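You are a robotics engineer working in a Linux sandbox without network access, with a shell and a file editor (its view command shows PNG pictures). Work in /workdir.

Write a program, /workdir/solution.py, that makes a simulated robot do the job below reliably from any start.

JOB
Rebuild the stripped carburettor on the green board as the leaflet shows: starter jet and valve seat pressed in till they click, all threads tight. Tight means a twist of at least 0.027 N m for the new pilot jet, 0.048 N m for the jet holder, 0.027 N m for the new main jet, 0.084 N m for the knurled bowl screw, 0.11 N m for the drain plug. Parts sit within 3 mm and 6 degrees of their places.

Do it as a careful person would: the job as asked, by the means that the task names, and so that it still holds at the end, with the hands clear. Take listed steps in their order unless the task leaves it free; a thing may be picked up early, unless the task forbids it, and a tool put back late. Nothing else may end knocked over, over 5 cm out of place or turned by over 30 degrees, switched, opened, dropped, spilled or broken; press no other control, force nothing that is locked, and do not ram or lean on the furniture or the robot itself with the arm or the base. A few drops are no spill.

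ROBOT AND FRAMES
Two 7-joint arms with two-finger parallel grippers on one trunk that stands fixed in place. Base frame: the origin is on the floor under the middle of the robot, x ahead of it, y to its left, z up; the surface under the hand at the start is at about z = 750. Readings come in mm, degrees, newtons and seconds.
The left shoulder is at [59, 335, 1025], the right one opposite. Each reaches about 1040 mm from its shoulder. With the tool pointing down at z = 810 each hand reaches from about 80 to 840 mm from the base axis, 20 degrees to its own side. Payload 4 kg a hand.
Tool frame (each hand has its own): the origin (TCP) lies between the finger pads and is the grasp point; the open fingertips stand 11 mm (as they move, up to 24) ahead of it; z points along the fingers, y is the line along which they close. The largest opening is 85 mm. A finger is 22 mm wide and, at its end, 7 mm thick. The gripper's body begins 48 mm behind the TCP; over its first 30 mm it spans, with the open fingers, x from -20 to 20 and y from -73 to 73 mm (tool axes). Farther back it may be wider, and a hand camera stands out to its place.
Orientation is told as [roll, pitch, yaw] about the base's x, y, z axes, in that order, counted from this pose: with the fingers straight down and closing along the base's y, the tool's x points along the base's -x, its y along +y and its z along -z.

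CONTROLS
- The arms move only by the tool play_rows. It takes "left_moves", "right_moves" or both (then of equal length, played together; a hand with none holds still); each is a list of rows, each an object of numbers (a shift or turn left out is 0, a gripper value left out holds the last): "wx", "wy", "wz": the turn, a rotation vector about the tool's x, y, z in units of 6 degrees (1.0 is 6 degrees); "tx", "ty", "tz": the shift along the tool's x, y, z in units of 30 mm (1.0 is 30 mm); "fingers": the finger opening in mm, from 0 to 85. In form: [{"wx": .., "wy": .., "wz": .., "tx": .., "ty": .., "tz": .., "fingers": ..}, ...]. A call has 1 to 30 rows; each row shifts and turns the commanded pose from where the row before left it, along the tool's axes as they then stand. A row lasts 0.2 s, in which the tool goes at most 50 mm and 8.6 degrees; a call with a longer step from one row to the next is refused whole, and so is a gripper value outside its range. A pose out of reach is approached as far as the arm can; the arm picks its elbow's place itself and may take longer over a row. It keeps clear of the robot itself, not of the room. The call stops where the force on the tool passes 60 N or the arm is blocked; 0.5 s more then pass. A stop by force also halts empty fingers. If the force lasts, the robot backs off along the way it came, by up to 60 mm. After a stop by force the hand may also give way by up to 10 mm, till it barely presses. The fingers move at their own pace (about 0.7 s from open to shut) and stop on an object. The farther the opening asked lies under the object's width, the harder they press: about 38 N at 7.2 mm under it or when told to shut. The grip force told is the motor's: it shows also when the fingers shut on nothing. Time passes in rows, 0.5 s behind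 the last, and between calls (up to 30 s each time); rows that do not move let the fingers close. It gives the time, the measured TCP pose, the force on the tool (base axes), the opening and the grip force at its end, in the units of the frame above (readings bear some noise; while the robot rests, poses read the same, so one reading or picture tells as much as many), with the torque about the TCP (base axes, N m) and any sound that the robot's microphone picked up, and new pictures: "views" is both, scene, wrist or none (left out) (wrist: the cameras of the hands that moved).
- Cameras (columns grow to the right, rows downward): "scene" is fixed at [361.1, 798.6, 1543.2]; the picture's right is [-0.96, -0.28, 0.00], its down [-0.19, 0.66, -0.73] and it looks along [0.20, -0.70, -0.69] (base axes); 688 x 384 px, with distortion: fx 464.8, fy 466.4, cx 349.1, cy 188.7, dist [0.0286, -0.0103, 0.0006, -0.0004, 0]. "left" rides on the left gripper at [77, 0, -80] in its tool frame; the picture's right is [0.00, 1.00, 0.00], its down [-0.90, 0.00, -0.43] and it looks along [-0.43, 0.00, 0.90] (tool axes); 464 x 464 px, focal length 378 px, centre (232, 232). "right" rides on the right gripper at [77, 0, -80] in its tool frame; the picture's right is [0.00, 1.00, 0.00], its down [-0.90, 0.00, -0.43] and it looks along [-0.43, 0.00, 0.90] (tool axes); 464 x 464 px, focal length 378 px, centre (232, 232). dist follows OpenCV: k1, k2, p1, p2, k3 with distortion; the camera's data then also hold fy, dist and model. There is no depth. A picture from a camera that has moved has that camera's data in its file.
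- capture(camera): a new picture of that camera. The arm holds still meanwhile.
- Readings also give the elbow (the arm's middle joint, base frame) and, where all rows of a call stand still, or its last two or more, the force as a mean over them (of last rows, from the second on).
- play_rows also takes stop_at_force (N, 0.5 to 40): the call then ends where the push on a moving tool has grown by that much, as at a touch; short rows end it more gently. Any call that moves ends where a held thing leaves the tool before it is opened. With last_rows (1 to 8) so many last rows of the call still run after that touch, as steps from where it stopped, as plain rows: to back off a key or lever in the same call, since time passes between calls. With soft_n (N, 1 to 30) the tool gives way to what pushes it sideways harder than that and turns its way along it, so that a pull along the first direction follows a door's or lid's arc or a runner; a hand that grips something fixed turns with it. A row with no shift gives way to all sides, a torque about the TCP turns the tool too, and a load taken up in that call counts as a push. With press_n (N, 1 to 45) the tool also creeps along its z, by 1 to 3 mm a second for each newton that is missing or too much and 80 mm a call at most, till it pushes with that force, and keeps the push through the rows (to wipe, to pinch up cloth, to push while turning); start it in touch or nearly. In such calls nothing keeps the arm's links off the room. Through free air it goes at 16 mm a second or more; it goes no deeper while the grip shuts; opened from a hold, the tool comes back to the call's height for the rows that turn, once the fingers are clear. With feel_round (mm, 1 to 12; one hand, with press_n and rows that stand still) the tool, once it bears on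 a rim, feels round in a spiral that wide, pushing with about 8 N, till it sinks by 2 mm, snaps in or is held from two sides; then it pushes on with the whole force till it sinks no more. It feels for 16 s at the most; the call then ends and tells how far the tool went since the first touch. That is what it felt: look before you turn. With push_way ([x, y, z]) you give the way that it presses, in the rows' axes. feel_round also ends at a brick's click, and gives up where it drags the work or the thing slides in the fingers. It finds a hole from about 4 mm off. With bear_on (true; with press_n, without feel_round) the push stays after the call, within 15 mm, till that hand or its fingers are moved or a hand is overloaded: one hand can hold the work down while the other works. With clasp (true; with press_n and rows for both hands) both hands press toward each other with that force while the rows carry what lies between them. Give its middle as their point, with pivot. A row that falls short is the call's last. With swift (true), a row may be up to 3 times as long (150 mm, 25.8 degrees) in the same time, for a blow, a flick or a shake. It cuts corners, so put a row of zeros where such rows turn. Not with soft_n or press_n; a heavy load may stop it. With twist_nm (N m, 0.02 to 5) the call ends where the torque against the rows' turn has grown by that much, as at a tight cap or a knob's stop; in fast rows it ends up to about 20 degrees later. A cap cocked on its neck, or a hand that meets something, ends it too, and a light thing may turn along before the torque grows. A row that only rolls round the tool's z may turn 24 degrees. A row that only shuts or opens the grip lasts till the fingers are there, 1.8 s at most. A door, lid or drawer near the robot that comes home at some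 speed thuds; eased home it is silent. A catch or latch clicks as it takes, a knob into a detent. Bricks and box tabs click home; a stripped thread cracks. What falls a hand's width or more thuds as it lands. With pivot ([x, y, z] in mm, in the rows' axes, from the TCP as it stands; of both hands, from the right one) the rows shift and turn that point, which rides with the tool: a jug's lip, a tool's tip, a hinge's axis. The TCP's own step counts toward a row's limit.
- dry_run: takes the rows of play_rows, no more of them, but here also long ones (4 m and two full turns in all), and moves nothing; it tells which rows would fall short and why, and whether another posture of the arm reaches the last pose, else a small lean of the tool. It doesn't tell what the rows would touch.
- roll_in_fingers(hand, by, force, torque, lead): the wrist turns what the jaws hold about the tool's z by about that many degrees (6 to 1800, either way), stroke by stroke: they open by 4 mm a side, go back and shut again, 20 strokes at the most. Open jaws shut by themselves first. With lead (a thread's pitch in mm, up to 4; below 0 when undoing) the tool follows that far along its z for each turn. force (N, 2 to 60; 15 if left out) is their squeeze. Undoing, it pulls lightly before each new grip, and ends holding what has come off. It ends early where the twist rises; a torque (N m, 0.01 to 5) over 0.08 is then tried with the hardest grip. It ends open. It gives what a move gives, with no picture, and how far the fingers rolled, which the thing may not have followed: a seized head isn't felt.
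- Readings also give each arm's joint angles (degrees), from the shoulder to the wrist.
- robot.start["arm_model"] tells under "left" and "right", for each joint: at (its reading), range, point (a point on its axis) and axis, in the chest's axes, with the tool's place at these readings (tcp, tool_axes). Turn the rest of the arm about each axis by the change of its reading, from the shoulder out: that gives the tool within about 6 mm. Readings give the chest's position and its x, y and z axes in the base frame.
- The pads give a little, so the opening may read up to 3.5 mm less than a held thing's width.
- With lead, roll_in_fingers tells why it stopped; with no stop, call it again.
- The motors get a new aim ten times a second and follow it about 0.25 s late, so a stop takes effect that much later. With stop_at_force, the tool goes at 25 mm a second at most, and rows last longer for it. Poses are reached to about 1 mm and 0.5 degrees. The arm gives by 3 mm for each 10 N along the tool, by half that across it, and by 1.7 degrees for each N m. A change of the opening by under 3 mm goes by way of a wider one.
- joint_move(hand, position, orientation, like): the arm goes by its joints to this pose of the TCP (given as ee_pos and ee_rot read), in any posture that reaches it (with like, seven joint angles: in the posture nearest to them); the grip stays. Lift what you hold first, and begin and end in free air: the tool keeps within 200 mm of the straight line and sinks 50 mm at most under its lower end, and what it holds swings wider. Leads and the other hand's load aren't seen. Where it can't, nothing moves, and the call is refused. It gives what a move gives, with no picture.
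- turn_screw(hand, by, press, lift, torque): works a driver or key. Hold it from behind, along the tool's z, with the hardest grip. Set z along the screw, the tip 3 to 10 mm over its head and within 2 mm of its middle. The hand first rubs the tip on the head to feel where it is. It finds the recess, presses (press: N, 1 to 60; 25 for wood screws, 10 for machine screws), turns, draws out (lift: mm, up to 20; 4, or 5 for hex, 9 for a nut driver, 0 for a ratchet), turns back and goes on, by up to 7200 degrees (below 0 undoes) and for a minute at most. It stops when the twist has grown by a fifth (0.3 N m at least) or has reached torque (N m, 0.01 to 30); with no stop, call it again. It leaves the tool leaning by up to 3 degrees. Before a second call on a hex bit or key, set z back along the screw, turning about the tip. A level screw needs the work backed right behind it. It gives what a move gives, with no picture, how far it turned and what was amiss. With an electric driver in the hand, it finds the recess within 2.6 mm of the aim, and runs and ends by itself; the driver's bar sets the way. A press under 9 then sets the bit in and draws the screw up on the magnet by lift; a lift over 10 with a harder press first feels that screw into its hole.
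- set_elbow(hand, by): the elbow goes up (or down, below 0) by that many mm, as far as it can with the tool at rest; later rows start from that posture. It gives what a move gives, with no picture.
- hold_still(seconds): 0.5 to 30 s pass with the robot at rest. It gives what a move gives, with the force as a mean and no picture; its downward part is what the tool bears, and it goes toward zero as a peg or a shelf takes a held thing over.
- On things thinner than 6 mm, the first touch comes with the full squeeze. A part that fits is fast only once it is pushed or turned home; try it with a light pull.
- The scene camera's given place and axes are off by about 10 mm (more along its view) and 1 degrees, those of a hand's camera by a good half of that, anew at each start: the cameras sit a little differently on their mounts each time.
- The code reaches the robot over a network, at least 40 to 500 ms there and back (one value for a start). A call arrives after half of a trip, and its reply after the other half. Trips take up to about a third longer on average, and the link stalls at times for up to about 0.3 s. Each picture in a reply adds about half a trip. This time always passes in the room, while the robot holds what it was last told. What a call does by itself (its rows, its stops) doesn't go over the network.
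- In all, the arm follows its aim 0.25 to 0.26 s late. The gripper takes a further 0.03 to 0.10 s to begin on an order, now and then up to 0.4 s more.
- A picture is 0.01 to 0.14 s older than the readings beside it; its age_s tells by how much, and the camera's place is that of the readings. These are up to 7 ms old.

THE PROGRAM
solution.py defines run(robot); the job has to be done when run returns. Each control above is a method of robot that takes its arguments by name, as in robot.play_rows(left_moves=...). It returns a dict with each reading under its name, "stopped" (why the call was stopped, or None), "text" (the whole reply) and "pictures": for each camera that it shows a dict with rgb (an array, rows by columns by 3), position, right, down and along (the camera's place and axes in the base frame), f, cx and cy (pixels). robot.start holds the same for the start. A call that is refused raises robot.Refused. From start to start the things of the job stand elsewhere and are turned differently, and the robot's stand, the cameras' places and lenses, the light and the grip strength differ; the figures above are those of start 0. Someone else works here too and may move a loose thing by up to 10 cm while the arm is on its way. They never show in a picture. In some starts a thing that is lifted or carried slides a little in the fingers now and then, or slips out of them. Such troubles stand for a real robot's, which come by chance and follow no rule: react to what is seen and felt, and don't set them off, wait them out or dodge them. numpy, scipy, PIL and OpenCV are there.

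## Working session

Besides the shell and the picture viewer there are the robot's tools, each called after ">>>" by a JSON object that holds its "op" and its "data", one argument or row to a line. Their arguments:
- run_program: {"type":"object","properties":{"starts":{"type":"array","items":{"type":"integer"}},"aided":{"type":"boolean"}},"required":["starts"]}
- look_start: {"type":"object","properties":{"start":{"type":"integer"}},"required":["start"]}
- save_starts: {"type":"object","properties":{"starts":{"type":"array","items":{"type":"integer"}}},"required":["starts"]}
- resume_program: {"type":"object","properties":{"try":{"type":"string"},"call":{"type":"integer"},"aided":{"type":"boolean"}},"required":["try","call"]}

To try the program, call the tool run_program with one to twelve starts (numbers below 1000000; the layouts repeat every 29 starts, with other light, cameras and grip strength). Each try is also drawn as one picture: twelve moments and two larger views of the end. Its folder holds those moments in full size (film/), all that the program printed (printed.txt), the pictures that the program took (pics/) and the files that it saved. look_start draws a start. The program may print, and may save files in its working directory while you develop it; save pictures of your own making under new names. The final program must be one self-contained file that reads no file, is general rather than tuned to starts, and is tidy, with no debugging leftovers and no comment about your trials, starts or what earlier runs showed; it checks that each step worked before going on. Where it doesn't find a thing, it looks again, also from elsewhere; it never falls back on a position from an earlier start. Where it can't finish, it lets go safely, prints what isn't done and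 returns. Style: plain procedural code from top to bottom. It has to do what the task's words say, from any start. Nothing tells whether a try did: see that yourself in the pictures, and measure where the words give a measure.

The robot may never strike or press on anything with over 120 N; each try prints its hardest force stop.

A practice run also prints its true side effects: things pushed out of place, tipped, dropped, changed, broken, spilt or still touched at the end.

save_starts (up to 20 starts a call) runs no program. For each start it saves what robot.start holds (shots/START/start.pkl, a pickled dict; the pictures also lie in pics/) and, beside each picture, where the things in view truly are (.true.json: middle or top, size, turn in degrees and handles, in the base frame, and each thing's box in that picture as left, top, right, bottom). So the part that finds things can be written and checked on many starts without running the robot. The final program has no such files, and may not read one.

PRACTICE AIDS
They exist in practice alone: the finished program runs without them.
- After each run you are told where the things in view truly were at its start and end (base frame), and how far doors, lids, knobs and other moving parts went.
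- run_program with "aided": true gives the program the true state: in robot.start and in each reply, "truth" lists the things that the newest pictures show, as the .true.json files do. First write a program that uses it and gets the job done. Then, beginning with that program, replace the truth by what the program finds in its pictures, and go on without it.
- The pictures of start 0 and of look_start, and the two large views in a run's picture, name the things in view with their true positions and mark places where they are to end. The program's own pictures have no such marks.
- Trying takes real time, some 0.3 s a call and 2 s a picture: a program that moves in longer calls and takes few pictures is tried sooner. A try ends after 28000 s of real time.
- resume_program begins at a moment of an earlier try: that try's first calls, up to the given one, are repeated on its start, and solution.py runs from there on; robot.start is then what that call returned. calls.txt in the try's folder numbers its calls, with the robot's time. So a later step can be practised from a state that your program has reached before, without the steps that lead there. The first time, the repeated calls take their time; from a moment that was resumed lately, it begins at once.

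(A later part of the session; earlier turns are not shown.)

```bash
cd /workdir; cat src/60_travel.py
```

```text
# ---------------------------------------------------------------- what stands where, and ways around it

def assembly(apart_from=None):
    """The body with those of the fitted parts that can be seen."""
    names = list(state["fitted"])
    names = names[names.index("float bowl"):] if "float bowl" in names else names
    return joined(BODY, *[placed(SHAPES[name], state["fitted"][name]) for name in names if name != apart_from])


def fixtures(apart_from=None):
    body = solids_at(assembly(apart_from), state["body"]) if state["body"] is not None else []
    return solids_at(RACKS, state["board"]) + body


def loose_solids(apart_from=None):
    return [solid for name, guess in likeliest(state["guesses"]).items() if name != apart_from
            for solid in solids_at(SHAPES[name], guess["pose"])]


def obstacles(apart_from=None):
    return solids_at(joined(SLAB, SURROUNDINGS), state["board"]) + fixtures(apart_from) + loose_solids(apart_from)


def raised(hand, pose):
    """The pose, lifted till the hand and its load are above everything on the board."""
    corners = [block_solid(*block)["corners"] for block in gripper_blocks(0)]
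    if state["held"]:
        corners.append(apply(state["held"]["grip"], corners_of(state["held"]["name"])))
    return leaned(hand, shifted(pose, max(SAFE_Z - apply(pose, np.vstack(corners))[:, 2].min(), 0) * Z))


def way_up(hand, pose, gap):
    """Poses that lead from this one to above everything: straight up, or first back along the tool from under the body."""
    body = solids_at(BODY, state["body"]) if state["body"] is not None and pose[2, 3] < BOARD_Z + DECK else []
    for back in (0, 25, 50, 75):
        start = pose @ frame(-back * Z)
        if all(clearance(shifted(start, rise * Z), gap, body) > 0.3 for rise in range(12, 100, 12)):
            return [start] * (back > 0) + [raised(hand, start)]
    return [raised(hand, pose)]


def travel(hand, goal, fingers=None):
    """Go to the goal: straight if the hand is empty and the way is clear, else up, across and down."""
    if state["busy"] not in (None, hand):
        park(state["busy"])
    state["busy"] = hand
    gaps, solids = (opening(hand), fingers or opening(hand)), obstacles()
    if not state["held"] and all(clearance(pose, gap, solids) > 8 for pose in way_through(hand, [goal], 25) for gap in gaps):
        move(hand, goal, fingers=fingers)
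    else:
        move(hand, *way_up(hand, tool(hand), gaps[0]))
        move(hand, *way_up(hand, goal, gaps[1])[::-1], goal, fingers=fingers)


def park(hand):
    """Take the hand aside, and the arm back to its plain posture if it has strayed from that."""
    place = np.array([400.0, 540.0 * SIDE[hand], 1010.0])
    yaw = heading(place - state["shoulder"][hand]) + 90 * SIDE[hand]
    move(hand, *way_up(hand, tool(hand), opening(hand)))
    joints = np.array(state["now"][hand + "_joint angles"])
    if joints[1] > 0 and joints[5] > 0 and abs(joints[[0, 2, 4]]).max() < 100:
        move(hand, frame(place, pointing_down(yaw)))
    else:
        move(hand, leaned(hand, shifted(tool(hand), 60 * Z)))
        call("joint_move", hand=hand, position=place.tolist(), orientation=[0.0, 0.0, wrap(yaw)],
             like=[-30.0, 20.0, 0.0, 90.0, 0.0, 70.0, 90.0])
    state["busy"] = None


# ---------------------------------------------------------------- looking

def calibrate(hand, view):
    """Find how the camera sits on the hand, from this view and one with the fingers nearly shut."""
    set_fingers(hand, 20)
    pair = [view, look(hand)]
    mount, match = mount_from_fingers(pair)
    if match > 0.7:
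        state["mount"][hand], state["calibration"][hand] = mount, pair


def survey(distance=300, around=None):
    """Pictures of the board and the bench beside it, or of the part of them around a point."""
    views, inset = [], 0.6 * (300 - distance)
    for hand in sorted(HANDS, key=lambda hand: hand != state["busy"]):
        ys = SIDE[hand] * np.arange(0.185 * distance, 420, 0.385 * distance)
        for x, y, far in [(-inset, y, False) for y in ys[::-1]] + [(inset - 30, y, True) for y in ys]:
            point = apply(state["board"], [x, y, 0])
            if around is not None and abs(point[1] - around[1]) > 140:
                continue
            yaw = 180 if far else SIDE[hand] * max(0, SIDE[hand] * heading(point - state["shoulder"][hand]) + 22)
            solids, poses = obstacles(), [aimed(hand, point, yaw, d) for d in range(distance, 301, 20)]
            travel(hand, next((pose for pose in poses if clearance(pose, 85, solids) > 12), poses[-1]), 85)
            views.append(look(hand))
            if hand not in state["calibration"] and abs(y) < 200:
                calibrate(hand, views[-1])
    return views


def look_closely(points, hiding, distance=165):
    """Two pictures of the points, from two sides, past the solids that could hide them."""
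    point, solids, hand = points.mean(0), obstacles(), state["busy"]
    if hand is None or stretch(hand, frame(point + 70 * Z, TOOL_DOWN)) > ARM_REACH + (30 if point[2] > 830 else -30):
        hand = nearest_hand(point)
    azimuth, present = heading(point - state["shoulder"][hand]), present_wrist_turn(hand)
    hiding = [solid for solid in hiding if outside(solid, points).min() > 0.5]
    for farther, lean in product((0, 35, 85, 135), (0, 20)):
        poses = {u: aimed(hand, point, azimuth + u, distance + farther, lean) for u in range(30, 331, 20)}
        good = [u for u, pose in poses.items() if reachable(hand, pose) and clearance(pose, 85, solids) > 10
                and not hidden(points, apply(pose, CAMERA_PLACE), hiding, 0).any()]
        pairs = [(0.3 * abs(a - present) + abs(abs(a - b) - 80), a, b) for a, b in product(good, good) if abs(a - b) >= 40]
        if pairs:
            views = []
            for u in min(pairs)[1:]:
                travel(hand, poses[u], 85)
                views.append(look(hand))
            return views
    raise Trouble("there is no free sight of the place")


def find_body():
    for distance in (300, 260):
        views = survey(distance)
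        state["board"], _ = fit_board(views, board_from_colour(views))
        pose, match = body_from_survey(views, assembly())
        if match > 0.28:
            state["body"] = pose
            return views
    raise Trouble("the carburettor's body was not found")


def refit_body(views, apart_from=None, others=()):
    """Refine the body's pose; it is taken to have been pushed only if that fits clearly better."""
    shape, starts = assembly(apart_from), [state["body"]]
    stayed = fit_pose(views, shape, state["body"], [0.5, 0.5, 0.1, 0.02, 0.02, 0.5], (2.5, 1.5, 1.5), others)
    if stayed[1] < 0.45:
        slid = [slide_pose(views, shape, state["body"] @ frame(rotation=turn(spin * Z)), 22, 2, 2.5, others)
                for spin in range(-24, 25, 3)]
        starts += [pose for pose, _ in sorted(slid, key=lambda fit: -fit[1])[:2]]
    pushed = max((fit_pose(views, shape, pose, [3, 3, 0.1, 0.02, 0.02, 3], (8, 5, 3, 2, 1.5), others) for pose in starts),
                 key=lambda fit: fit[1])
    pose, match = pushed if pushed[1] > stayed[1] + 0.05 else stayed
    if match < 0.25:
        raise Trouble("the body is not where it was")
    state["body"] = pose


def look_at_body():
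    views = look_closely(apply(state["body"], [[0, 0, DECK + 20]]), [], 200)
    refit_body(views)
    return views


def unfitted():
    return [name for name in PLACES if name not in state["fitted"]]


def forget(name, pose):
    """Drop all guesses at the place where this part is thought to be."""
    state["guesses"] = [guess for guess in state["guesses"] if not same_place(guess, {"name": name, "pose": pose})]


def remember(name, pose, spread=None):
    """Note where the part should be. With a spread, or on its rack, a close look also tries this very pose."""
    if name in RACKED and np.linalg.norm((pose - state["board"] @ RACKED[name])[:3, 3]) < 8:
        spread = RACK_SPREAD
    state["guesses"].append({"name": name, "pose": pose, "merit": 1.0, "known": spread})


def inspect(guess):
    """Replace the guesses at this place by what a close look shows there."""
    name, pose = guess["name"], guess["pose"]
    spot, large = centre(name, pose), size_of(name) > 20
    forget(name, pose)
    hiding = fixtures() + loose_solids()
    state["guesses"].append(guess)
    points = spot + np.array([[0, 0, 10], [0, 0, 25]] if large else [[0, 0, 0], [0, 0, 4]])
    try:
        views = look_closely(points, hiding, 200 if large else 165)
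    finally:
        forget(name, pose)
    others, found = fixtures(), []
    if guess.get("known"):
        pose = slide_pose(views, SHAPES[name], pose, 8, 1, 1.5, others)[0]
        merit, pose = refine(views, name, pose, guess["known"], others)
        found.append({"name": name, "pose": pose, "merit": merit + 0.3 * (merit > 0.3), "known": guess["known"]})
    kinds = [name] if large or name in RACKED else [kind for kind in unfitted() if kind not in RACKED and kind not in LARGE]
    for toppled in (False, True):
        if not any(guess["merit"] > 0.55 for guess in found):
            found += [guess for kind in kinds for guess in recognise(views, kind, [spot], 9 if large else 6, toppled, others)]
    state["guesses"] += [dict(guess, close=True) for guess in found if guess["merit"] > LEAST_MERIT.get(guess["name"], 0.34)]


def searches(around):
    """Views to search, with the levels and the point to search around: near that point first, then everywhere."""
    yield [], (), None
    if around is not None:
        yield survey(240, around), (0, 10), around
        if np.linalg.norm((around - state["body"][:3, 3])[:2]) < 150:
            yield look_at_body(), (DECK + 41 * ("float bowl" in state["fitted"]),), state["body"][:3, 3]
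    for distance, levels in ((300, (0,)), (200, (0, 10))):
        views = survey(distance)
        yield views, levels, None
        for bench_end in apply(state["board"], [(-40, -540, 0), (-40, 540, 0)]):
            yield views, (0,), bench_end


def find(name):
    """The part's pose from a close look. If it is not where it was thought to be, search again, wider and closer."""
    last, around = likeliest(state["guesses"]).get(name), state["lost"]
    if around is None and last and last["merit"] > 0.45:
        around = centre(name, last["pose"])
    for guess in state["guesses"]:
        guess["close"] = False
    for views, levels, point in searches(around):
        for level in levels:
            search(views, [name], fixtures(), level, point)
        for _ in range(6):
            guess = likeliest(state["guesses"]).get(name)
            if guess is None:
                break
            if guess.get("close"):
                state["lost"] = None
                return guess["pose"]
            inspect(guess)
    raise Trouble("it was not found")
```

```bash
cd /workdir; cat src/70_plan.py
```

```text
# ---------------------------------------------------------------- planning grips
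# A hold is the tool's pose in the part's frame. In the frame of a part that lies on its side, x points up.

def home(name, foot=None):
    """The part's pose in the body's frame when it is home, or on its way there with its foot at this height."""
    (x, y), *_, final = PLACES[name]
    foot = final if foot is None else foot
    if name == COLLAR:
        return frame((foot, 0, BARREL_Z), turn(180 * Z) @ LYING)
    pose = frame((x, y, DECK + foot))
    if name != "float bowl" and "float bowl" in state["fitted"]:
        return state["fitted"]["float bowl"] @ inverse(home("float bowl")) @ pose
    return pose


def spins(pose, period):
    return [pose @ frame(rotation=turn(spin * Z)) for spin in range(0, 360, period)]


def upright_hold(name, lean, offset, rise=0.0):
    width, point, _ = GRIPS[name]
    axes = pointing_down(0, lean)
    rise += max(11 * np.sin(np.radians(abs(lean))) - 1.5, 0)
    return frame(point + rise * Z - axes @ [offset, 0, fingertip(width)], axes)


def sideways_hold(name, lean, height):
    """The fingers just clear of the ground on which the part lies, and end at this height over its foot."""
    width, axes = GRIPS[name][0], pointing_down(0, lean)
    corners = np.array([(x, 0, fingertip(width)) for x in (-11, 11)]) @ axes.T
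    return frame(np.array([max(1 - width / 2, -4), 0, height]) - corners.min(0), axes)


def flat_holds(name):
    """Holds for a thin part that lies on the ground, with the fingertips just over that, each with a cost."""
    return [(abs(lean) / 3 + abs(offset) / 4, upright_hold(name, lean, offset, 0.5 - GRIPS[name][1][2]))
            for lean, offset in ((0, 0), (0, -7), (0, 7), (12, -8.5), (-12, 8.5))]


def both_ways(name, holds):
    """These holds and, if the part looks different when turned half round, the same ones from its other side."""
    return [(cost, turned(hold, spin * Z, GRIPS[name][1])) for cost, hold in holds for spin in range(0, SYMMETRY.get(name, 1), 180)]


def fitting_holds(name):
    """The holds with which the part can be put in its place, each with a cost."""
    width, _, offset = GRIPS[name]
    if name == COLLAR:
        return [(abs(lean - 65) / 10 + (7 - depth) / 2, hold) for depth, lean in product((7, -2), (73, 65, 55, 45, 30))
                for hold in spins(frame(rotation=pointing_down(0, lean)) @ frame((depth - fingertip(width)) * Z), 180)]
    leans = (0,) if name in PRESSED or name in THREADS and name not in SCREWS else (0, -10, 10, -20, 20)
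    holds = [(abs(lean) / 5, upright_hold(name, lean, side)) for lean in leans for side in {offset, -offset}]
    if name in SCREWS:
        holds += [(lean / 5, hold) for lean in (45, 55, 65) for hold in spins(sideways_hold(name, lean, 37), 180)]
    if name in THIN:
        holds += [(cost + 6, hold) for cost, hold in flat_holds(name)]
    return both_ways(name, holds)


def lies_of(name, pose):
    """The poses in which the part looks the same as in this one."""
    if name == COLLAR and abs(pose[2, 2]) > 0.5:
        return spins(pose @ frame(rotation=turn(180 * X * (pose[2, 2] < 0))), 15)
    if abs(pose[2, 2]) > 0.5:
        return spins(pose, SYMMETRY.get(name, 15))
    lie = pose @ frame(rotation=turn(heading(pose[2, :2]) * Z))
    return [lie, lie @ frame(rotation=turn(180 * X))] if name == COLLAR else [lie]


def open_width(name):
    return GRIPS[name][0] * (1.16 if SYMMETRY.get(name) == 60 else 1) + (12 if size_of(name) > 24 else 6)


def on_body(pose):
    return pose[2, 3] > BOARD_Z + 60


def lift_of(name, pose):
    return (60 if name in SCREWS else 25) * (way_out(name) if on_body(pose) else Z)


def best_poses(poses, gaps, solids, way, preferred_turn=None):
    """For each hand the cost of the best of these tool poses, and that pose. The hand comes and goes by this way."""
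    best = {}
    for pose in poses:
        hands = [hand for hand in HANDS if reachable(hand, pose, 2) and reachable(hand, shifted(pose, way))]
        if hands:
            near = near_line(solids, pose[:3, 3], apply(pose, -300 * Z), 120)
            room = min(clearance(pose, gap, near) for gap in gaps)
            for hand in hands if room > 0.3 and clearance(shifted(pose, way), gaps[-1], near) > 0.3 else ():
                turning = abs(wrist_turn(hand, pose) - (preferred_turn or present_wrist_turn(hand)))
                cost = 8 / min(room + 1, 9) + turning / (60 if preferred_turn else 300) + max(stretch(hand, pose) - 690, 0) / 20
                best[hand] = min(best.get(hand, (np.inf, None)), (cost, pose), key=lambda option: option[0])
    return best


def over_fingertips(name, target, hold):
    """The target, raised by as much as the fingertips stand out under the part."""
    tips = apply(target @ hold, [(x, 0, fingertip(GRIPS[name][0])) for x in (-11, 11)])
    return shifted(target, max(apply(target, corners_of(name))[:, 2].min() - tips[:, 2].min(), 0) * Z)


def ways_between(name, picks, puts, grip, cost, **details):
    """The ways for those hands that can both take the part and put it down with this grip."""
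    return [{"cost": cost + picks[hand][0] + puts[hand][0] + 0.5 * (hand != state["busy"]), "hand": hand, "name": name,
             "pick": picks[hand][1], "target": puts[hand][1] @ grip, "grip": grip, **details} for hand in picks.keys() & puts.keys()]


def plan(name, pose, targets, holds, way=25 * Z, preferred_turn=None):
    """The best way to take the part from its pose to one of the targets, or None."""
    solids, width, gap, lift, options = obstacles(name), GRIPS[name][0], open_width(name), lift_of(name, pose), []
    for cost, hold in sorted(holds, key=lambda hold: hold[0]):
        if options and cost > min(option["cost"] for option in options) - 2.5:
            break
        picks = best_poses([lie @ hold for lie in lies_of(name, pose)], (width, gap), solids, lift)
        puts = best_poses([over_fingertips(name, target, hold) @ hold for target in targets if picks],
                          (width, width + 4), solids, way, preferred_turn)
        options += ways_between(name, picks, puts, inverse(hold), cost, lift=lift, width=width, gap=gap)
    return min(options, key=lambda option: option["cost"], default=None)


def way_out(name):
    return state["body"][:3, 0] if name == COLLAR else Z


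def plan_fitting(name, pose):
    body, (_, mouth, _, held, _) = state["body"], PLACES[name]
    if name not in RACKED and pose[2, 2] < 0.85:
        return None
    period = 360 if name == COLLAR else SYMMETRY[name] if SYMMETRY.get(name, 0) > 60 else 15
    rolled = name in THREADS and name not in SCREWS and not GRIPS[name][2]
    lowest = held if name in PRESSED or name in THREADS else held + 3.2
    return plan(name, pose, spins(body @ home(name, lowest), period), fitting_holds(name),
                (mouth - lowest + 6) * way_out(name), 335 if rolled else None)


def free_places(name, reserved=()):
    """A few poses on or beside the board with room around the part, the handiest for both arms first."""
    extent = [(-25, -25, 0), (25, 25, 0)] if name in SCREWS else corners_of(name)
    (x0, y0, z0), (x1, y1, _) = np.min(extent, 0), np.max(extent, 0)
    column, solids, scored, places = blocks((x0, x1, y0, y1, z0, 100)), fixtures() + loose_solids(name), [], []
    stands = [solid for pose in (state["body"], *reserved) for solid in solids_at(STAND, pose)]
    for x, y, yaw in product(range(-105, 106, 15), range(-360, 361, 15), (0, 90) if name in LARGE else (0,)):
        spot = grounded(apply(state["board"], [x, y, 0])) + Z
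        pose = frame(spot - z0 * Z, state["board"][:3, :3] @ turn(yaw * Z))
        solid = solids_at(column, pose)[0]
        apart = separation(solid, stands) + size_of(name) / 2
        if apart > 48 and (on_board(solid["corners"], 4).all() or not on_board(solid["corners"], -20).any()):
            room = separation(solid, near_line(solids, spot, spot, 100))
            reach = max(np.linalg.norm(spot - shoulder) for shoulder in state["shoulder"].values())
            if room > 14:
                scored.append((max(reach, 700) - 3 * min(room, 35) - 2 * min(apart, 80), pose))
    for _, pose in sorted(scored, key=lambda pair: pair[0]):
        if all(np.linalg.norm(pose[:3, 3] - other[:3, 3]) > 40 for other in places):
            places.append(pose)
    return places[:8]


def plan_toppling(name, pose, place):
    """A way to put a part that stands on its head down so that it falls on its side."""
    holds = [(rise, frame(rotation=turn(180 * X)) @ upright_hold(name, 0, offset, rise + 2 - length_of(name) - GRIPS[name][1][2]))
             for offset in (-6, 6) for rise in (0, 2)]
    targets = [resting(name, turn(yaw * Z) @ turn(125 * Y), place[:3, 3], place[2, 3] + 1) for yaw in range(0, 360, 30)]
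    return plan(name, pose, targets, holds)


def plan_standing(name, pose, place):
    """A way to stand the part up at this place."""
    if pose[2, 2] < 0.5:
        holds = [(abs(lean - 30) / 10, hold) for lean in (30, 40, 50)
                 for hold in spins(sideways_hold(name, lean, min(length_of(name) - 7.5 - lean / 4, 1)), 180)]
    elif name in THIN:
        holds = flat_holds(name)
    else:
        holds = both_ways(name, [(abs(lean) / 8 + abs(offset) / 4 + rise / 2, upright_hold(name, lean, offset, rise - abs(lean) / 10))
                                 for lean, offset, rise in product((0, -15, 15, -30, 30, -45, 45), (0, -5, 5, -8, 8, -9.5, 9.5), (0, 2.5))])
    return plan(name, pose, spins(place, 180 if name in LARGE else 15), holds)


def plan_lying(name, pose, place):
    """A way to lay a lying part down at this place, turned so that it can be stood up or fitted from there."""
    targets = [resting(name, turn(yaw * Z) @ LYING, place[:3, 3], place[2, 3]) for yaw in range(0, 360, 20)]
    good = [bool(plan_fitting(name, target) if name in SCREWS else plan_standing(name, target, place)) for target in targets]
    targets = list(compress(targets, ndimage.minimum_filter1d(good, 3, mode="wrap")))
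    length = length_of(name)
    holds = [(abs(lean - 90) / 10 + abs(shift) / 4, hold)
             for lean, shift in product((90, 70, 110, 50, 130), np.arange(-2, 3) * max(4, length / 6))
             for hold in spins(sideways_hold(name, lean, length * 0.6 - 10 + shift), 180)]
    return plan(name, pose, targets, holds) if targets else None


def plan_plucking(name, pose, place):
    """A way to get the part out of a tight spot, with any hold that has room, and to put it down as it lay."""
    points, solids, options = apply(pose, SHAPES[name]["edges"][:, :3]), obstacles(name), []
    spots = apply(pose, [z * Z for z in (54, 36, 22, 8)]) if name in SCREWS else [centre(name, pose)]
    heights = [(spot, spot[2] - max(floors_near(spot, 0, fixtures()), default=BOARD_Z)) for spot in spots]
    targets = [resting(name, turn(yaw * Z) @ pose[:3, :3], place[:3, 3], grounded(place[:3, 3])[2] + 1) for yaw in range(0, 360, 30)]
    for lean, offset, (spot, height), yaw in product((0, -20, 20, -40, 40, -55, 55), (0, -5, 5, -9, 9), heights, range(0, 360, 15)):
        axes, cost = pointing_down(yaw, lean), abs(lean) / 10 + abs(offset) / 4
        if options and abs(lean) / 10 > min(option["cost"] for option in options) - 2.5:
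            break
        depth = min((height - 0.9 + min(axes[2, 0] * (x - offset) for x in (-11, 11))) / -axes[2, 2], 5)
        local = (points - spot) @ axes + offset * X
        across = local[(abs(local[:, 0]) < 12) & (local[:, 2] < depth + 1), 1]
        if depth > 0 and len(across) and (width := np.ptp(across)) < 75:
            pick = frame(spot + axes @ [-offset, across.min() + width / 2, depth - fingertip(width)], axes)
            picks = best_poses([pick], (width + 5,), solids + solids_at(SHAPES[name], pose), 25 * Z)
            puts = best_poses([target @ inverse(pose) @ pick for target in targets if picks], (width + 5,), solids, 25 * Z)
            options += ways_between(name, picks, puts, inverse(pick) @ pose, cost + width / 8,
                                    lift=25 * Z, width=min(width, GRIPS[name][0]), gap=width + 5)
    return min(options, key=lambda option: option["cost"], default=None)


def plan_relay(name, pose, reserved=()):
    """A way to put the part down again: off the reserved places, or so that it is a step nearer to being fitted."""
    places = [place for place in free_places(name, reserved) if reserved or name in SCREWS or plan_fitting(name, place)]
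    ways = chain((plan_toppling(name, pose, place) for place in places[:3] if pose[2, 2] < -0.5),
                 (plan_standing(name, pose, place) for place in places if pose[2, 2] > -0.5 and name not in SCREWS),
                 (plan_lying(name, pose, place) for place in places[:3] if abs(pose[2, 2]) < 0.5),
                 (plan_plucking(name, pose, place) for place in places[:2] if name not in THIN))
    return next(filter(None, ways), None)


def crowded(body):
    """The loose parts that the hand cannot get at when the body stands at this pose."""
    solids = solids_at(joined(STAND, blocks((-55, 68, -32, 32, 0, DECK + 40))), body)
    return {name for name, guess in likeliest(state["guesses"]).items()
            if np.linalg.norm(guess["pose"][:3, 3] - body[:3, 3]) < 170 and name != COLLAR and guess["pose"][2, 2] > 0.8
            and not any(clearance(lie @ upright_hold(name, lean, 0), open_width(name), solids) > 2
                        for lean in ((0,) if name in RACKED else (0, 15, -15)) for lie in lies_of(name, guess["pose"]))}


def workable(body, spare):
    """Whether the hands reach all places on the body when it stands at this pose."""
    def reach(hands, name):
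        point = apply(body @ home(name), GRIPS[name][1] + 28 * Z)
        return any(stretch(hand, frame(point, TOOL_DOWN)) < ARM_REACH - spare for hand in hands)

    collar = [body @ home(COLLAR, 85) @ hold for _, hold in fitting_holds(COLLAR)[2:6]]
    return (reach(["right"], "drain plug") and all(reach(HANDS, name) for name in (*PRESSED, *THREADS))
            and any(reachable("right", pose, spare) for pose in collar))


def plan_body_move():
    """The way, just over the board, to a near workable pose of the body, and the loose parts that stand in it."""
    body, options, best = state["body"], [], (np.inf, None, None)
    points = {name: apply(guess["pose"], corners_of(name)) for name, guess in likeliest(state["guesses"]).items()}
    racks = np.vstack([apply(state["board"], RACKS["edges"][:, :3]), *[points.pop(name) for name in RACKED if name in points]])
    stuck = crowded(body) | set(RACKED)

    def room(pose, among):
        return (abs(apply(inverse(pose), among)[:, :2]) - [60, 55]).max(1).min()

    def free(way, among, at_end):
        return room(way[-1], among) > at_end and min(room(pose, among) for pose in way) > min(room(body, among) - 1, 6)

    for x, y in product(range(-180, 81, 10), range(-200, 201, 10)):
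        place = body[:3, 3] + [x, y, 0]
        left, right = (np.linalg.norm((place - state["shoulder"][hand])[:2]) for hand in HANDS)
        if on_board(place, 62) and right < 690:
            options += [(np.hypot(x, y) + abs(spin) + 60 * (left > 675), x, y, spin) for spin in range(-150, 151, 15)]
    for cost, x, y, spin in sorted(options):
        if cost > best[0]:
            break
        way = [frame(body[:3, 3] + [s * x, s * y, 0], turn(s * spin * Z) @ body[:3, :3]) for s in np.linspace(0.125, 1, 8)]
        if free(way, racks, 8) and workable(way[-1], 10):
            blockers = {name for name in points if not free(way, points[name], 16)}
            if cost + 70 * len(blockers) < best[0] and not (blockers := blockers | crowded(way[-1])) & stuck:
                cost += sum(70 + size_of(name) for name in blockers)
                best = min(best, (cost, way, sorted(blockers)), key=lambda option: option[0])
    return best[1:]
```

```bash
cd /workdir; cat src/80_handle.py; cat src/dev_log.py; cat mk
```

```text
# ---------------------------------------------------------------- taking and putting

def advance(hand, way, distance, force=5.0):
    """Go this far along the way, the last of it slowly. Returns whether something was touched."""
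    local, quick = tool(hand)[:3, :3].T @ way, int(max(distance - 8, 0) // 3)
    slow = int((distance - 3 * quick) // 1.2) + 1
    return play(hand, [row(3 * local)] * quick + [row((distance - 3 * quick) / slow * local)] * slow, stop_at_force=force)


def rise(hand, height):
    move(hand, leaned(hand, shifted(tool(hand), height * Z)))


def has_hold(way):
    """Whether the fingers squeeze something as wide as the part. A slim part may also be held by its shank."""
    least = way["width"] - 5 if way["width"] > 15 else 1.5
    return least < opening(way["hand"]) < way["gap"] - 3 and state["now"][way["hand"] + "_grip_force"] > 2


def see_grip(view, spread, slides=(0,)):
    """Find how the held part sits in the fingers: within the spread of where it was taken, or slid down from there."""
    name, taken = state["held"]["name"], state["held"]["taken"]
    if not has_hold(state["held"]):
        raise Trouble("it has slipped out of the fingers")
    local = dict(view, nominal=inverse(view["tool"]) @ view["nominal"], mount=None,
                 gripper=solids_at(blocks(*finger_blocks(view["gap"])), np.eye(4)))
    pivot = frame(apply(inverse(taken), (fingertip(view["gap"]) - 4) * Z))
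    shape, fits = placed(SHAPES[name], inverse(pivot)), []
    for slide in slides:
        start = shifted(taken @ pivot, -slide * view["tool"][2, :3])
        pose, match = fit_pose([local], shape, start, [*spread, 0.4, 2, 0.5], (4, 3, 2, 1.5))
        fits.append((match - 0.04 * (slide > 0), pose @ inverse(pivot)))
    match, pose = max(fits, key=lambda fit: fit[0])
    if match > 0.25:
        straight = size_of(name) < 20 and angle_between(pose[:3, 2], taken[:3, 2]) < 4
        state["held"]["grip"] = frame(pose[:3, 3], taken[:3, :3]) if straight else pose


def take(way):
    """Go down from above the part, grip it and lift it."""
    hand, name, goal = way["hand"], way["name"], way["pick"]
    origin, up, width = goal @ way["grip"], unit(way["lift"]), way["width"]
    if not advance(hand, -up, 24, 7):
        settle(hand, goal, 0.6)
    elif (tool(hand) - goal)[:3, 3] @ up > 2.5:
        raise Trouble("the fingers met something on their way down")
    if name in THIN and apply(inverse(way["grip"]), fingertip(width) * Z)[2] > 0:
        set_fingers(hand, width + 6)
        advance(hand, -up, 5, 2)
    set_fingers(hand, width - 4.5 if name == "copper washer" else 0)
    forget(name, origin)
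    if not has_hold(way):
        state["empty"].append(centre(name, origin))
        raise Trouble("the fingers did not get it")
    view = look(hand)
    grip = shifted(way["grip"], (inverse(view["tool"]) @ goal)[:3, 3] * [1, 0, 1])
    state["held"] = dict(way, taken=grip, grip=grip, origin=origin)
    see_grip(view, [1, 0.5, 0.3 if abs(goal[2, 2]) > 0.98 else 1.0])
    state["held"]["taken"] = state["held"]["grip"]
    move(hand, shifted(goal, way["lift"]))


def pick_up(name, planner):
    """Find the part and take it by the planner's way. A last look tells whether it was moved in the meantime."""
    doubted = np.zeros((4, 4))
    for _ in range(4):
        pose = find(name)
        way = planner(pose)
        if way is None:
            raise Trouble(f"there is no way to get at the {name}")
        hand, above = way["hand"], shifted(way["pick"], 25 * unit(way["lift"]))
        travel(hand, above, way["gap"])
        settle(hand, above, 0.7)
        merit, _ = refine([look(hand)], name, pose, [1, 1, 0.3, 1, 1, 1], fixtures() + loose_solids(name))
        if merit > 0.3 or np.linalg.norm((pose - doubted)[:3, 3]) < 3:
            take(way)
            return way
        doubted = pose
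    raise Trouble(f"the {name} does not stay in its place")


def release(hand):
    gap, state["held"] = state["held"]["gap"], None
    set_fingers(hand, gap - 1.5)
    rise(hand, 25)


def put_down(hand, target):
    name, lift = state["held"]["name"], lift_of(state["held"]["name"], target)
    above = leaned(hand, shifted(target @ inverse(state["held"]["grip"]), lift))
    travel(hand, above)
    settle(hand, above, 0.7)
    advance(hand, -unit(lift), np.linalg.norm(lift) + 4)
    pose = target if name in RACKED else tool(hand) @ state["held"]["grip"]
    release(hand)
    remember(name, pose)


def let_go():
    """Put back what the hand holds, or note where it was lost; then take the hand up."""
    hand, held = state["busy"], state["held"]
    if hand:
        call("hold_still", seconds=1.0)
        if held and has_hold(held):
            put_down(hand, held["origin"])
        elif held:
            state["lost"] = centre(held["name"], tool(hand) @ held["grip"])
            if np.linalg.norm((state["lost"] - centre(held["name"], held["origin"]))[:2]) < 30:
                remember(held["name"], held["origin"])
        state["held"] = None
        if state["now"][hand + "_grip_force"] > 2:
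            set_fingers(hand, opening(hand) + 7)
        move(hand, *way_up(hand, tool(hand), opening(hand)))


def carry_body(way):
    """Take the body by its flange and carry it along the way, just over the board."""
    options = []
    for hand, hold in product(HANDS, spins(frame((DECK - 12 + fingertip(62)) * Z, TOOL_DOWN), 180)):
        poses = [pose @ hold for pose in (state["body"], *way)]
        turns = np.array([wrist_turn(hand, pose) for pose in poses])
        if abs(turns - 180).max() < 166 and abs(np.diff(turns)).max() < 90:
            options.append((max(stretch(hand, pose) for pose in poses), hand, [leaned(hand, pose) for pose in poses]))
    if not options:
        raise Trouble("the wrist cannot turn the body that far")
    _, hand, poses = min(options, key=lambda option: option[0])
    travel(hand, leaned(hand, shifted(poses[0], 40 * Z)), 85)
    move(hand, shifted(poses[0], 15 * Z))
    if advance(hand, -Z, 15, 7):
        raise Trouble("the fingers met something beside the body's flange")
    settle(hand, poses[0], 1.0)
    set_fingers(hand, 0)
    if not 56 < opening(hand) < 66:
        raise Trouble("the fingers did not get the body's flange")
    move(hand, *[shifted(pose, 8 * Z) for pose in poses], poses[-1], step=12)
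    set_fingers(hand, 80)
    rise(hand, 45)
    state["body"] = way[-1]
    look_at_body()


def make_room():
    """Bring the body to where the hands can work on it and get at the parts around it."""
    for _ in range(5):
        if workable(state["body"], 4) and not crowded(state["body"]):
            return
        way, blockers = plan_body_move()
        if way is None:
            return
        for name in blockers:
            relay = pick_up(name, lambda pose: plan_relay(name, pose, way))
            put_down(relay["hand"], relay["target"])
        if not blockers:
            carry_body(way)


def fetch(name):
    """Take the part so that it can be fitted, by way of other spots if it stands badly for that."""
    for _ in range(6):
        way = pick_up(name, lambda pose: plan_fitting(name, pose) or plan_relay(name, pose))
        if on_body(way["target"]):
            return way
        put_down(way["hand"], way["target"])
    raise Trouble("it could not be stood up")


# ---------------------------------------------------------------- fitting

def insert(way):
    """Bring the held part over its place, correct by what the camera shows, and feel it in."""
    hand, name, held = way["hand"], way["name"], state["held"]
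    _, mouth, inside, lowest, _ = PLACES[name]
    spin = (inverse(state["body"] @ home(name)) @ way["target"])[:3, :3]
    stages = [mouth + 3, *[inside + 5] * (mouth - inside > 17), lowest - 2]

    def goal(foot, aside=(0, 0)):
        return state["body"] @ home(name, foot) @ frame((*aside, 0), spin) @ inverse(held["grip"])

    travel(hand, leaned(hand, goal(mouth + 20)))
    for attempt, aside in enumerate([(0, 0)] * 4 + [*ring(1.6, sides=4), (0, 0), *ring(3, sides=5)]):
        view = look(hand)
        see_grip(view, [0.3, 0.5, 0.7], (0, 2, 4, 6))
        refit_body([view], None, solids_at(SHAPES[name], view["tool"] @ held["grip"]))
        move(hand, goal(mouth + 3, aside))
        for start, end in zip(stages, stages[1:]):
            settle(hand, goal(start, aside), 0.4)
            if advance(hand, -way_out(name), start - end, 12 if name == COLLAR else 5):
                break
        x, y, foot = (inverse(state["body"] @ home(name, 0)) @ tool(hand) @ held["grip"])[:3, 3]
        if foot < inside and (np.hypot(x, y) < 0.9 or inside < mouth - 1 or attempt > 2) and has_hold(held):
            return
        move(hand, goal(mouth + 6, aside), step=10)
    raise Trouble("it does not go in")


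def press_on(name, force):
    """Press on the part's top with the shut fingertips. Returns whether they met it at the right height."""
    top, solids = state["body"] @ home(name) @ frame(length_of(name) * Z), obstacles(name)
    options = [(cost + abs(x) / 20 + abs(y) / 5 + (hand != state["busy"]), hand, pose)
               for x, y in product((0, -3, 3, -6, 6), (0, -2, 2))
               for hand, (cost, pose) in best_poses([spun @ frame((x, y, fingertip(0) - 0.5), TOOL_DOWN) for spun in spins(top, 15)],
                                                    (0,), solids, 20 * Z).items()]
    if not options:
        raise Trouble(f"there is no room to press on the {name}")
    _, hand, pose = min(options, key=lambda option: option[0])
    travel(hand, shifted(pose, 20 * Z), 0)
    settle(hand, shifted(pose, 9 * Z), 0.6)
    advance(hand, -Z, 10, 3)
    play(hand, [row()] * 8, press_n=force)
    height = tool(hand)[2, 3] - pose[2, 3]
    rise(hand, 25)
    return -2 < height < 3


def press_home(name):
    """Press the part till it has clicked in, and not popped out since."""
    for force in (8, 14, 22):
        down = press_on(name, force)
        if down and state["unlatched"] <= 0:
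            return True
    return down


def press_again():
    """A pop tells that a pressed part has come out of its catch. The valve seat can be pressed through its needle."""
    fitted = state["fitted"]
    names = ["float needle" if "float needle" in fitted else "valve seat"] * ("twin float" not in fitted) + ["starter jet"]
    for force, name in product((10, 14, 18), names):
        if state["unlatched"] > 0 and name in fitted and "float bowl" not in fitted:
            press_on(name, force)
    if state["unlatched"] > 0:
        print("A pressed part may not be in its catch.")


def stroke(hand, name, sweep, pivot, twist):
    """Shut the fingers and turn the part, following its thread. Returns the degrees turned and whether the twist rose."""
    count, before = int(np.ceil(sweep / (8 if pivot else 23.5))), present_wrist_turn(hand)
    rows = [row(THREADS[name][0] * sweep / 360 / count * Z, sweep / count * Z)] * count
    options = {key: value for key, value in (("pivot", pivot), ("twist_nm", twist)) if value}
    stopped = play(hand, [row(fingers=0)] + rows, **options)
    return before - present_wrist_turn(hand), stopped


def turning_pose(hand, name, foot):
    """The tool's pose for turning the part: midway through a short stroke, or at the start of a long one."""
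    axis, offset = state["body"] @ home(name, foot), GRIPS[name][2]
    if not offset:
        return min((spun @ upright_hold(name, 0, 0) for spun in spins(axis, 5)), key=lambda pose: abs(wrist_turn(hand, pose) - 340))
    poses = [spun @ upright_hold(name, 0, side) for spun, side in zip(spins(axis, 180), (offset, -offset))]
    return min((pose for pose in poses if abs(wrist_turn(hand, pose) - 180) < 125),
               key=lambda pose: abs(wrist_turn(hand, pose) - present_wrist_turn(hand)))


def short_stroke(hand, name, pose, twist):
    """Grip anew and turn the part by as much as its neighbours leave room for."""
    axis, gap = (state["body"] @ home(name))[:3, 3], open_width(name) - 1
    if abs(wrap(yaw_of(pose) - yaw_of(tool(hand)))) > 45:
        set_fingers(hand, gap)
        rise(hand, 25)
        move(hand, shifted(pose, 25 * Z))
        settle(hand, shifted(pose, 25 * Z))
    move(hand, pose, turned(pose, 33 * Z, axis), first=[row(fingers=gap)])
    settle(hand, turned(pose, 33 * Z, axis), 0.8)
    return stroke(hand, name, 66, [*map(float, apply(inverse(pose), axis)[:2]), 0.0], twist)


def long_stroke(hand, name, point, twist):
    """Open, roll the wrist back by whole sixths of a turn, grip anew at this point and turn the part."""
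    back = 60 * max((345 - present_wrist_turn(hand)) // 60, 0)
    count = int(np.ceil(back / 23.5))
    play(hand, [row(fingers=open_width(name) - 1)] + [row(rotation=-back / max(count, 1) * Z)] * count)
    settle(hand, frame(point, pointing_down(yaw_of(tool(hand)))), 0.8)
    return stroke(hand, name, min(300, present_wrist_turn(hand) - 12), None, twist)


def screw_home(name):
    """Turn the part stroke by stroke. Returns whether it is tight: the twist has stopped strokes in a row early."""
    final, (pitch, degrees, twist), offset = PLACES[name][-1], THREADS[name], GRIPS[name][2]
    hand, early, aside = state["busy"], 0, np.zeros(3)
    if state["held"]:
        pivot, state["held"] = [*map(float, state["held"]["grip"][:2, 3]), 0.0], None
        state["turned"], _ = stroke(hand, name, min(24 if offset else 230, present_wrist_turn(hand) - 12), pivot, None)
    else:
        hand = min(HANDS, key=lambda other: stretch(other, turning_pose(other, name, final)) > ARM_REACH - 4 or 0.5 * (other != hand))
        pose = turning_pose(hand, name, final + 5)
        travel(hand, leaned(hand, shifted(pose, 20 * Z)), open_width(name) - 1)
        settle(hand, leaned(hand, shifted(pose, 20 * Z)))
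        if advance(hand, -Z, 19, 5):
            rise(hand, 25)
            return False
        move(hand, pose)
    tight, most = False, max(state["turned"], degrees) + 900
    while not tight and state["turned"] < most:
        to_go = degrees - state["turned"]
        pose = turning_pose(hand, name, final + max(pitch * to_go / 360 - 0.5, 0.4))
        limit = twist if to_go > -300 else 0.75 * twist
        if offset:
            done, stopped = short_stroke(hand, name, pose, limit if to_go < 350 else None)
        else:
            done, stopped = long_stroke(hand, name, pose[:3, 3] + aside, limit)
            pull = np.array(state["now"][hand + "_contact_force"]) * [1, 1, 0]
            aside += 0.2 * pull * (1 - 3 / max(np.linalg.norm(pull), 3))
        if opening(hand) < GRIPS[name][0] / 2:
            break
        state["turned"] += done
        early = (early + 1 if done < 50 else 1) if stopped else 0
        tight = early >= (2 if to_go - done < 100 else 5)
    set_fingers(hand, open_width(name) - 1)
    rise(hand, 25)
    return tight


def see_fitted(name):
    """Look at the part's place. Returns the merit of the best fit there and that pose."""
    large = size_of(name) > 24 and name not in SCREWS
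    top = apply(state["body"] @ home(name), length_of(name) * Z)
    views = look_closely(top[None], [] if large else fixtures(name), 200 if large else 165)
    refit_body(views, name, solids_at(SHAPES[name], state["body"] @ home(name)))
    return fit_at_place(views, name)


def fit_at_place(views, name):
    final, large = PLACES[name][-1], size_of(name) > 24 and name not in SCREWS
    spread, others = [1.5, 1.5, 1.5, 3, 3, 3] if large else [0.5, 0.5, 1.5, 1, 1, 15], solids_at(assembly(name), state["body"])
    tries = [spun for higher in (0, 2.5, 5) for spun in spins(state["body"] @ home(name, final + higher), 20)
             [:3 if SYMMETRY.get(name) == 60 else 1]]
    tries += [pose @ frame((x, y, 0)) for pose in tries[1:] for x, y in ring(6, sides=4) if large]
    return max((refine(views, name, pose, spread, others) for pose in tries), key=lambda fit: fit[0])


def check_fitted(name):
    """Whether the part is seen at home. If it is missing, or lies askew and cannot be driven home, it counts as loose again."""
    merit, pose = see_fitted(name)
    miss = inverse(state["body"] @ home(name)) @ pose
    if merit > 0.3 and np.linalg.norm(miss[:3, 3]) < 2.5 and angle_between(miss[:3, 2], Z) < 5:
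        state["fitted"][name] = home(name) @ frame(miss[:3, 3] * [1, 1, 0], turn(yaw_of(miss) * Z))
        return True
    if merit <= 0.3 or name not in (*THREADS, *PRESSED):
        del state["fitted"][name]
        state["lost"] = pose[:3, 3]
        if merit > 0.3:
            remember(name, pose, [1, 1, 1, 3, 3, 3])
    return False


def recover(name):
    """After a trouble: free the hand, find the body again, and see whether a part that was lost has dropped into its place."""
    let_go()
    try:
        look_at_body()
    except Trouble:
        find_body()
    place = (state["body"] @ home(name))[:3, 3]
    if state["lost"] is not None and np.linalg.norm((state["lost"] - place)[:2]) < 20 and see_fitted(name)[0] > 0.45:
        state["fitted"][name], state["turned"], state["lost"] = home(name), 0.0, None


def fit_part(name):
    """Fit the part and check it. Returns whether it is home."""
    troubled, state["unlatched"], state["lost"] = False, int(name in PRESSED), None
    for _ in range(8):
        try:
            if troubled:
                recover(name)
            if (troubled or not state["fitted"]) and "drain plug" not in state["fitted"]:
                make_room()
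            troubled = False
            if name not in state["fitted"]:
                insert(fetch(name))
                state["fitted"][name], state["turned"] = home(name), 0.0
                if name in SCREWS or name not in THREADS:
                    release(state["busy"])
            firm = press_home(name) if name in PRESSED else screw_home(name) if name in THREADS else True
            if check_fitted(name) and firm:
                press_again()
                return True
            print(f"The {name} is not home yet.")
        except Trouble as trouble:
            print(f"Trouble with the {name}: {trouble}.")
            troubled = True
    return False


def take_stock():
    """Find the board, the body and the loose parts. The racks tell where the others stand."""
    views = find_body()
    for name, pose in RACKED.items():
        remember(name, state["board"] @ pose)
    search(views, [name for name in SIGHTING if name not in RACKED], fixtures() + loose_solids())


def run(robot):
    begin(robot)
    to_do = list(PLACES)
    try:
        state["board"] = board_from_colour([make_view(robot.start["pictures"][hand], hand, tool(hand), opening(hand))
                                            for hand in HANDS])
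        park("right")
        state["busy"] = "left"
        take_stock()
        while to_do and fit_part(to_do[0]):
            to_do.pop(0)
    except Trouble as trouble:
        print(f"Giving up: {trouble}.")
    try:
        let_go()
        if state["busy"]:
            park(state["busy"])
    except Trouble as trouble:
        print(f"The hand could not be taken aside: {trouble}.")
    print("Not fitted: " + ", ".join(to_do) + "." if to_do else "The carburettor is rebuilt.")

# ---- development harness
import os, time, pickle, builtins, traceback
np.set_printoptions(suppress=True, precision=1, linewidth=200)
START=int(os.getcwd().split('start')[-1]) if '_start' in os.getcwd() else 0
PICS=[]; TRUTH={}; T0=time.time()
TN={'stripped carburettor body':'body','washed float bowl':'float bowl','new pilot jet':'pilot jet','float valve seat':'valve seat','new main jet':'main jet','bowl gasket':'gasket','float bowl':'clutter'}
def log(*a):
    with open('log.txt','a') as f: f.write('%6.1f '%state['now']['t']+' '.join(str(x) for x in a)+'\n')
def print(*a):
    builtins.print('%.0f'%state['now']['t'],*a); log('PRINT',*a)
def wrapd(name,after=None,before=None):
    f=globals()[name]
    def g(*a,**k):
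        if before: before(*a,**k)
        r=f(*a,**k)
        if after: after(r,*a,**k)
        return r
    globals()[name]=g
def tcentre(name):
    t=TRUTH.get(name); return None if t is None else (np.array(t['centre']),t['tilt'],t['yaw'])
_call=call
def call(name,**a):
    t0=time.time(); s0=state['now']['t']; r=_call(name,**a)
    with open('times.txt','a') as f: f.write('%s %.2f %.2f\n'%(name,time.time()-t0,state['now']['t']-s0))
    if r.get('heard'): log('   HEARD',r['heard'])
    st=r.get('stopped')
    if st and 'as much as was asked' not in st and 'twist_nm' not in a: log('   STOP',st[:200])
    t=r.get('truth')
    for x in (t['things'] if isinstance(t,dict) else t or []): TRUTH[TN.get(x['name'],x['name'])]=x
    if name=='capture':
        p=r['pictures'][a['camera']]; q={k:p[k] for k in('position','right','down','along','f','cx','cy')}; h=a['camera']
        PICS.append(dict(q,png=cv2.imencode('.png',p['rgb'])[1],tool=tool(h),hand=h,w=opening(h),t=state['now']['t'],truth=t,body=state['body'],board=state.get('board'),mount=dict(state['mount']),held=dict(state['held']) if state['held'] else None,fitted=dict(state['fitted']),guesses=list(state['guesses'])))
    if name=='play_rows':
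        h='left' if 'left_moves' in a else 'right'
        with open('joints.txt','a') as f: f.write('%s %.1f %s %s %s %s %s %s\n'%(h,r['t'],r[h+'_ee_pos'],r[h+'_ee_rot'],r[h+'_joint angles'],r[h+'_gripper_width'],r[h+'_contact_force'],r[h+'_torque']))
    return r
def F(h): return np.array(state['now'][h+'_contact_force'])
def rel(p): return (inverse(state['body'])@p)[:3,3]-DECK*Z
wrapd('calibrate',lambda r,h,v: log('calibrate',h,state['mount'][h]))
wrapd('survey',lambda r,*a: log('survey',a,len(r)))
wrapd('body_from_survey',lambda r,*a: log('body',r[0] is not None and (r[0][:3,3],round(yaw_of(r[0]))),'%.2f'%r[1],tcentre('body')))
def gl(G): return '; '.join('%s %.2f %s%s'%(g['name'],g['merit'],centre(g['name'],g['pose']),' T%.0f'%angle_between(g['pose'][:3,2],Z) if g['pose'][2,2]<.999 else '') for g in G)
wrapd('search',lambda r,v,names,o,*a: log('search #%d'%len(PICS),a[:1],gl(g for n,g in likeliest(state['guesses']).items() if n in names)))
wrapd('inspect',lambda r,g: log('inspect #%d'%len(PICS),g['name'],'->',gl(sorted([q for q in state['guesses'] if same_place(q,g)],key=lambda q:-q['merit'])[:3]),'| true',tcentre(g['name'])))
wrapd('carry_body',lambda r,w: log('carried',state['body'][:3,3]-w[-1][:3,3],'%.1f'%wrap(yaw_of(state['body'])-yaw_of(w[-1]))),lambda w: log('carry body',w[-1][:3,3]-state['body'][:3,3],'%.0f'%wrap(yaw_of(w[-1])-yaw_of(state['body']))))
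wrapd('take',None,lambda w: log('TAKE',w['name'],w['hand'],'hover %.2f'%LM[0],'cost %.1f lean %.0f u %.0f grip %s'%(w['cost'],angle_between(w['pick'][:3,2],-Z),wrist_turn(w['hand'],w['pick']),w['grip'][:3,3]),'-> relay %s'%w['target'][:3,3] if w['target'][2,3]<820 else ''))
import collections
FITS=collections.deque(maxlen=4); FIT=[]
def _fp(r,v,s,p,*a,**k): FITS.append((p,*r)); FIT[:]=FITS
wrapd('fit_pose',_fp)
def _g(r,v,*s):
    p0,p=state['held']['taken'],state['held']['grip']; m=' '.join('%.2f'%f[2] for f in FIT[-(4 if len(s)>1 else 1):]); h=v['hand']; n=state['held']['name']; t=tcentre(n)
    log('  grip #%d d %s tilt %.1f m %s w %.1f g %.0f'%(len(PICS),p[:3,3]-p0[:3,3],angle_between(p[:3,2],p0[:3,2]),m,opening(h),state['now'][h+'_grip_force']),t and 'true-est %s T%s'%(v['tool'][:3,:3].T@(t[0]-centre(n,v['tool']@state['held']['grip'])),t[1]))
wrapd('see_grip',_g)
_rb=refit_body
def refit_body(v,a=None,o=()):
    p0=state["body"]; FITS.clear()
    try: _rb(v,a,o)
    finally:
        p=state["body"]; log('  body #%d d %s %.1f m %.2f %.2f'%(len(PICS),(inverse(p0)@p)[:3,3],yaw_of(inverse(p0)@p),FIT[0][2],max(f[2] for f in FIT[1:])))
def _a(r,h,w,d,f=5):
    if state['held']: log('  advance',r,'foot',rel(tool(h)@state['held']['grip']) if tool(h)[2,3]>830 else (tool(h)@state['held']['grip'])[:3,3],'F',F(h))
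    elif r: log('  advance touched',F(h))
wrapd('advance',_a)
wrapd('press_on',lambda r,n,f: log('  pressed',n,f,r,PH[0]))
PH=[None]
wrapd('play',lambda r,h,rows,**o: 'press_n' in o and PH.__setitem__(0,(rel(tool(h)@frame(fingertip(0)*Z)),F(h))))
LM=[0]
wrapd('refine',lambda r,*a: LM.__setitem__(0,r[0]))
wrapd('release',None,lambda h: log('  release foot',rel(tool(h)@state['held']['grip']),F(h)))
ST=[]
def _s(r,h,n,sw,p,tw): ST.append('%.0f%s'%(r[0],'!' if r[1] else '')+('(%.2f)'%state['now'][h+'_torque'][2] if r[1] or abs(state['now'][h+'_torque'][2])>.035 else '')+('[F%.0f]'%np.linalg.norm(F(h)) if np.linalg.norm(F(h))>6 else '')); state['tot']=state.get('tot',0)+r[0]
wrapd('stroke',_s)
def _sh(r,n): log('  strokes',r,' '.join(ST),'total %.0f'%state.pop('tot',0)); ST.clear()
wrapd('screw_home',_sh)
def _f(r,n):
    m=inverse(state['body']@home(n))@r[1]; t=tcentre(n)
    log('  seen #%d'%len(PICS),n,'merit %.2f miss %s tilt %.1f yaw %.0f'%(r[0],m[:3,3],angle_between(m[:3,2],Z),yaw_of(m)),t and 'true miss %s T%s'%(state['body'][:3,:3].T@(t[0]-centre(n,state['body']@home(n))),t[1]))
wrapd('see_fitted',_f)
_run=run
def run(robot):
    c0=time.process_time()
    try: _run(robot)
    except Exception: log(traceback.format_exc()); builtins.print('CRASH')
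    log('end real %.0f cpu %.0f pics %d'%(time.time()-T0,time.process_time()-c0,len(PICS)))
    pickle.dump(dict(pics=PICS,start=robot.start),open('data.pkl','wb'))
#!/bin/sh
cd /workdir && cat src/[0-9]*.py $(for f in "$@"; do echo src/$f.py; done) > solution.py && python3 -c "import solution"
```

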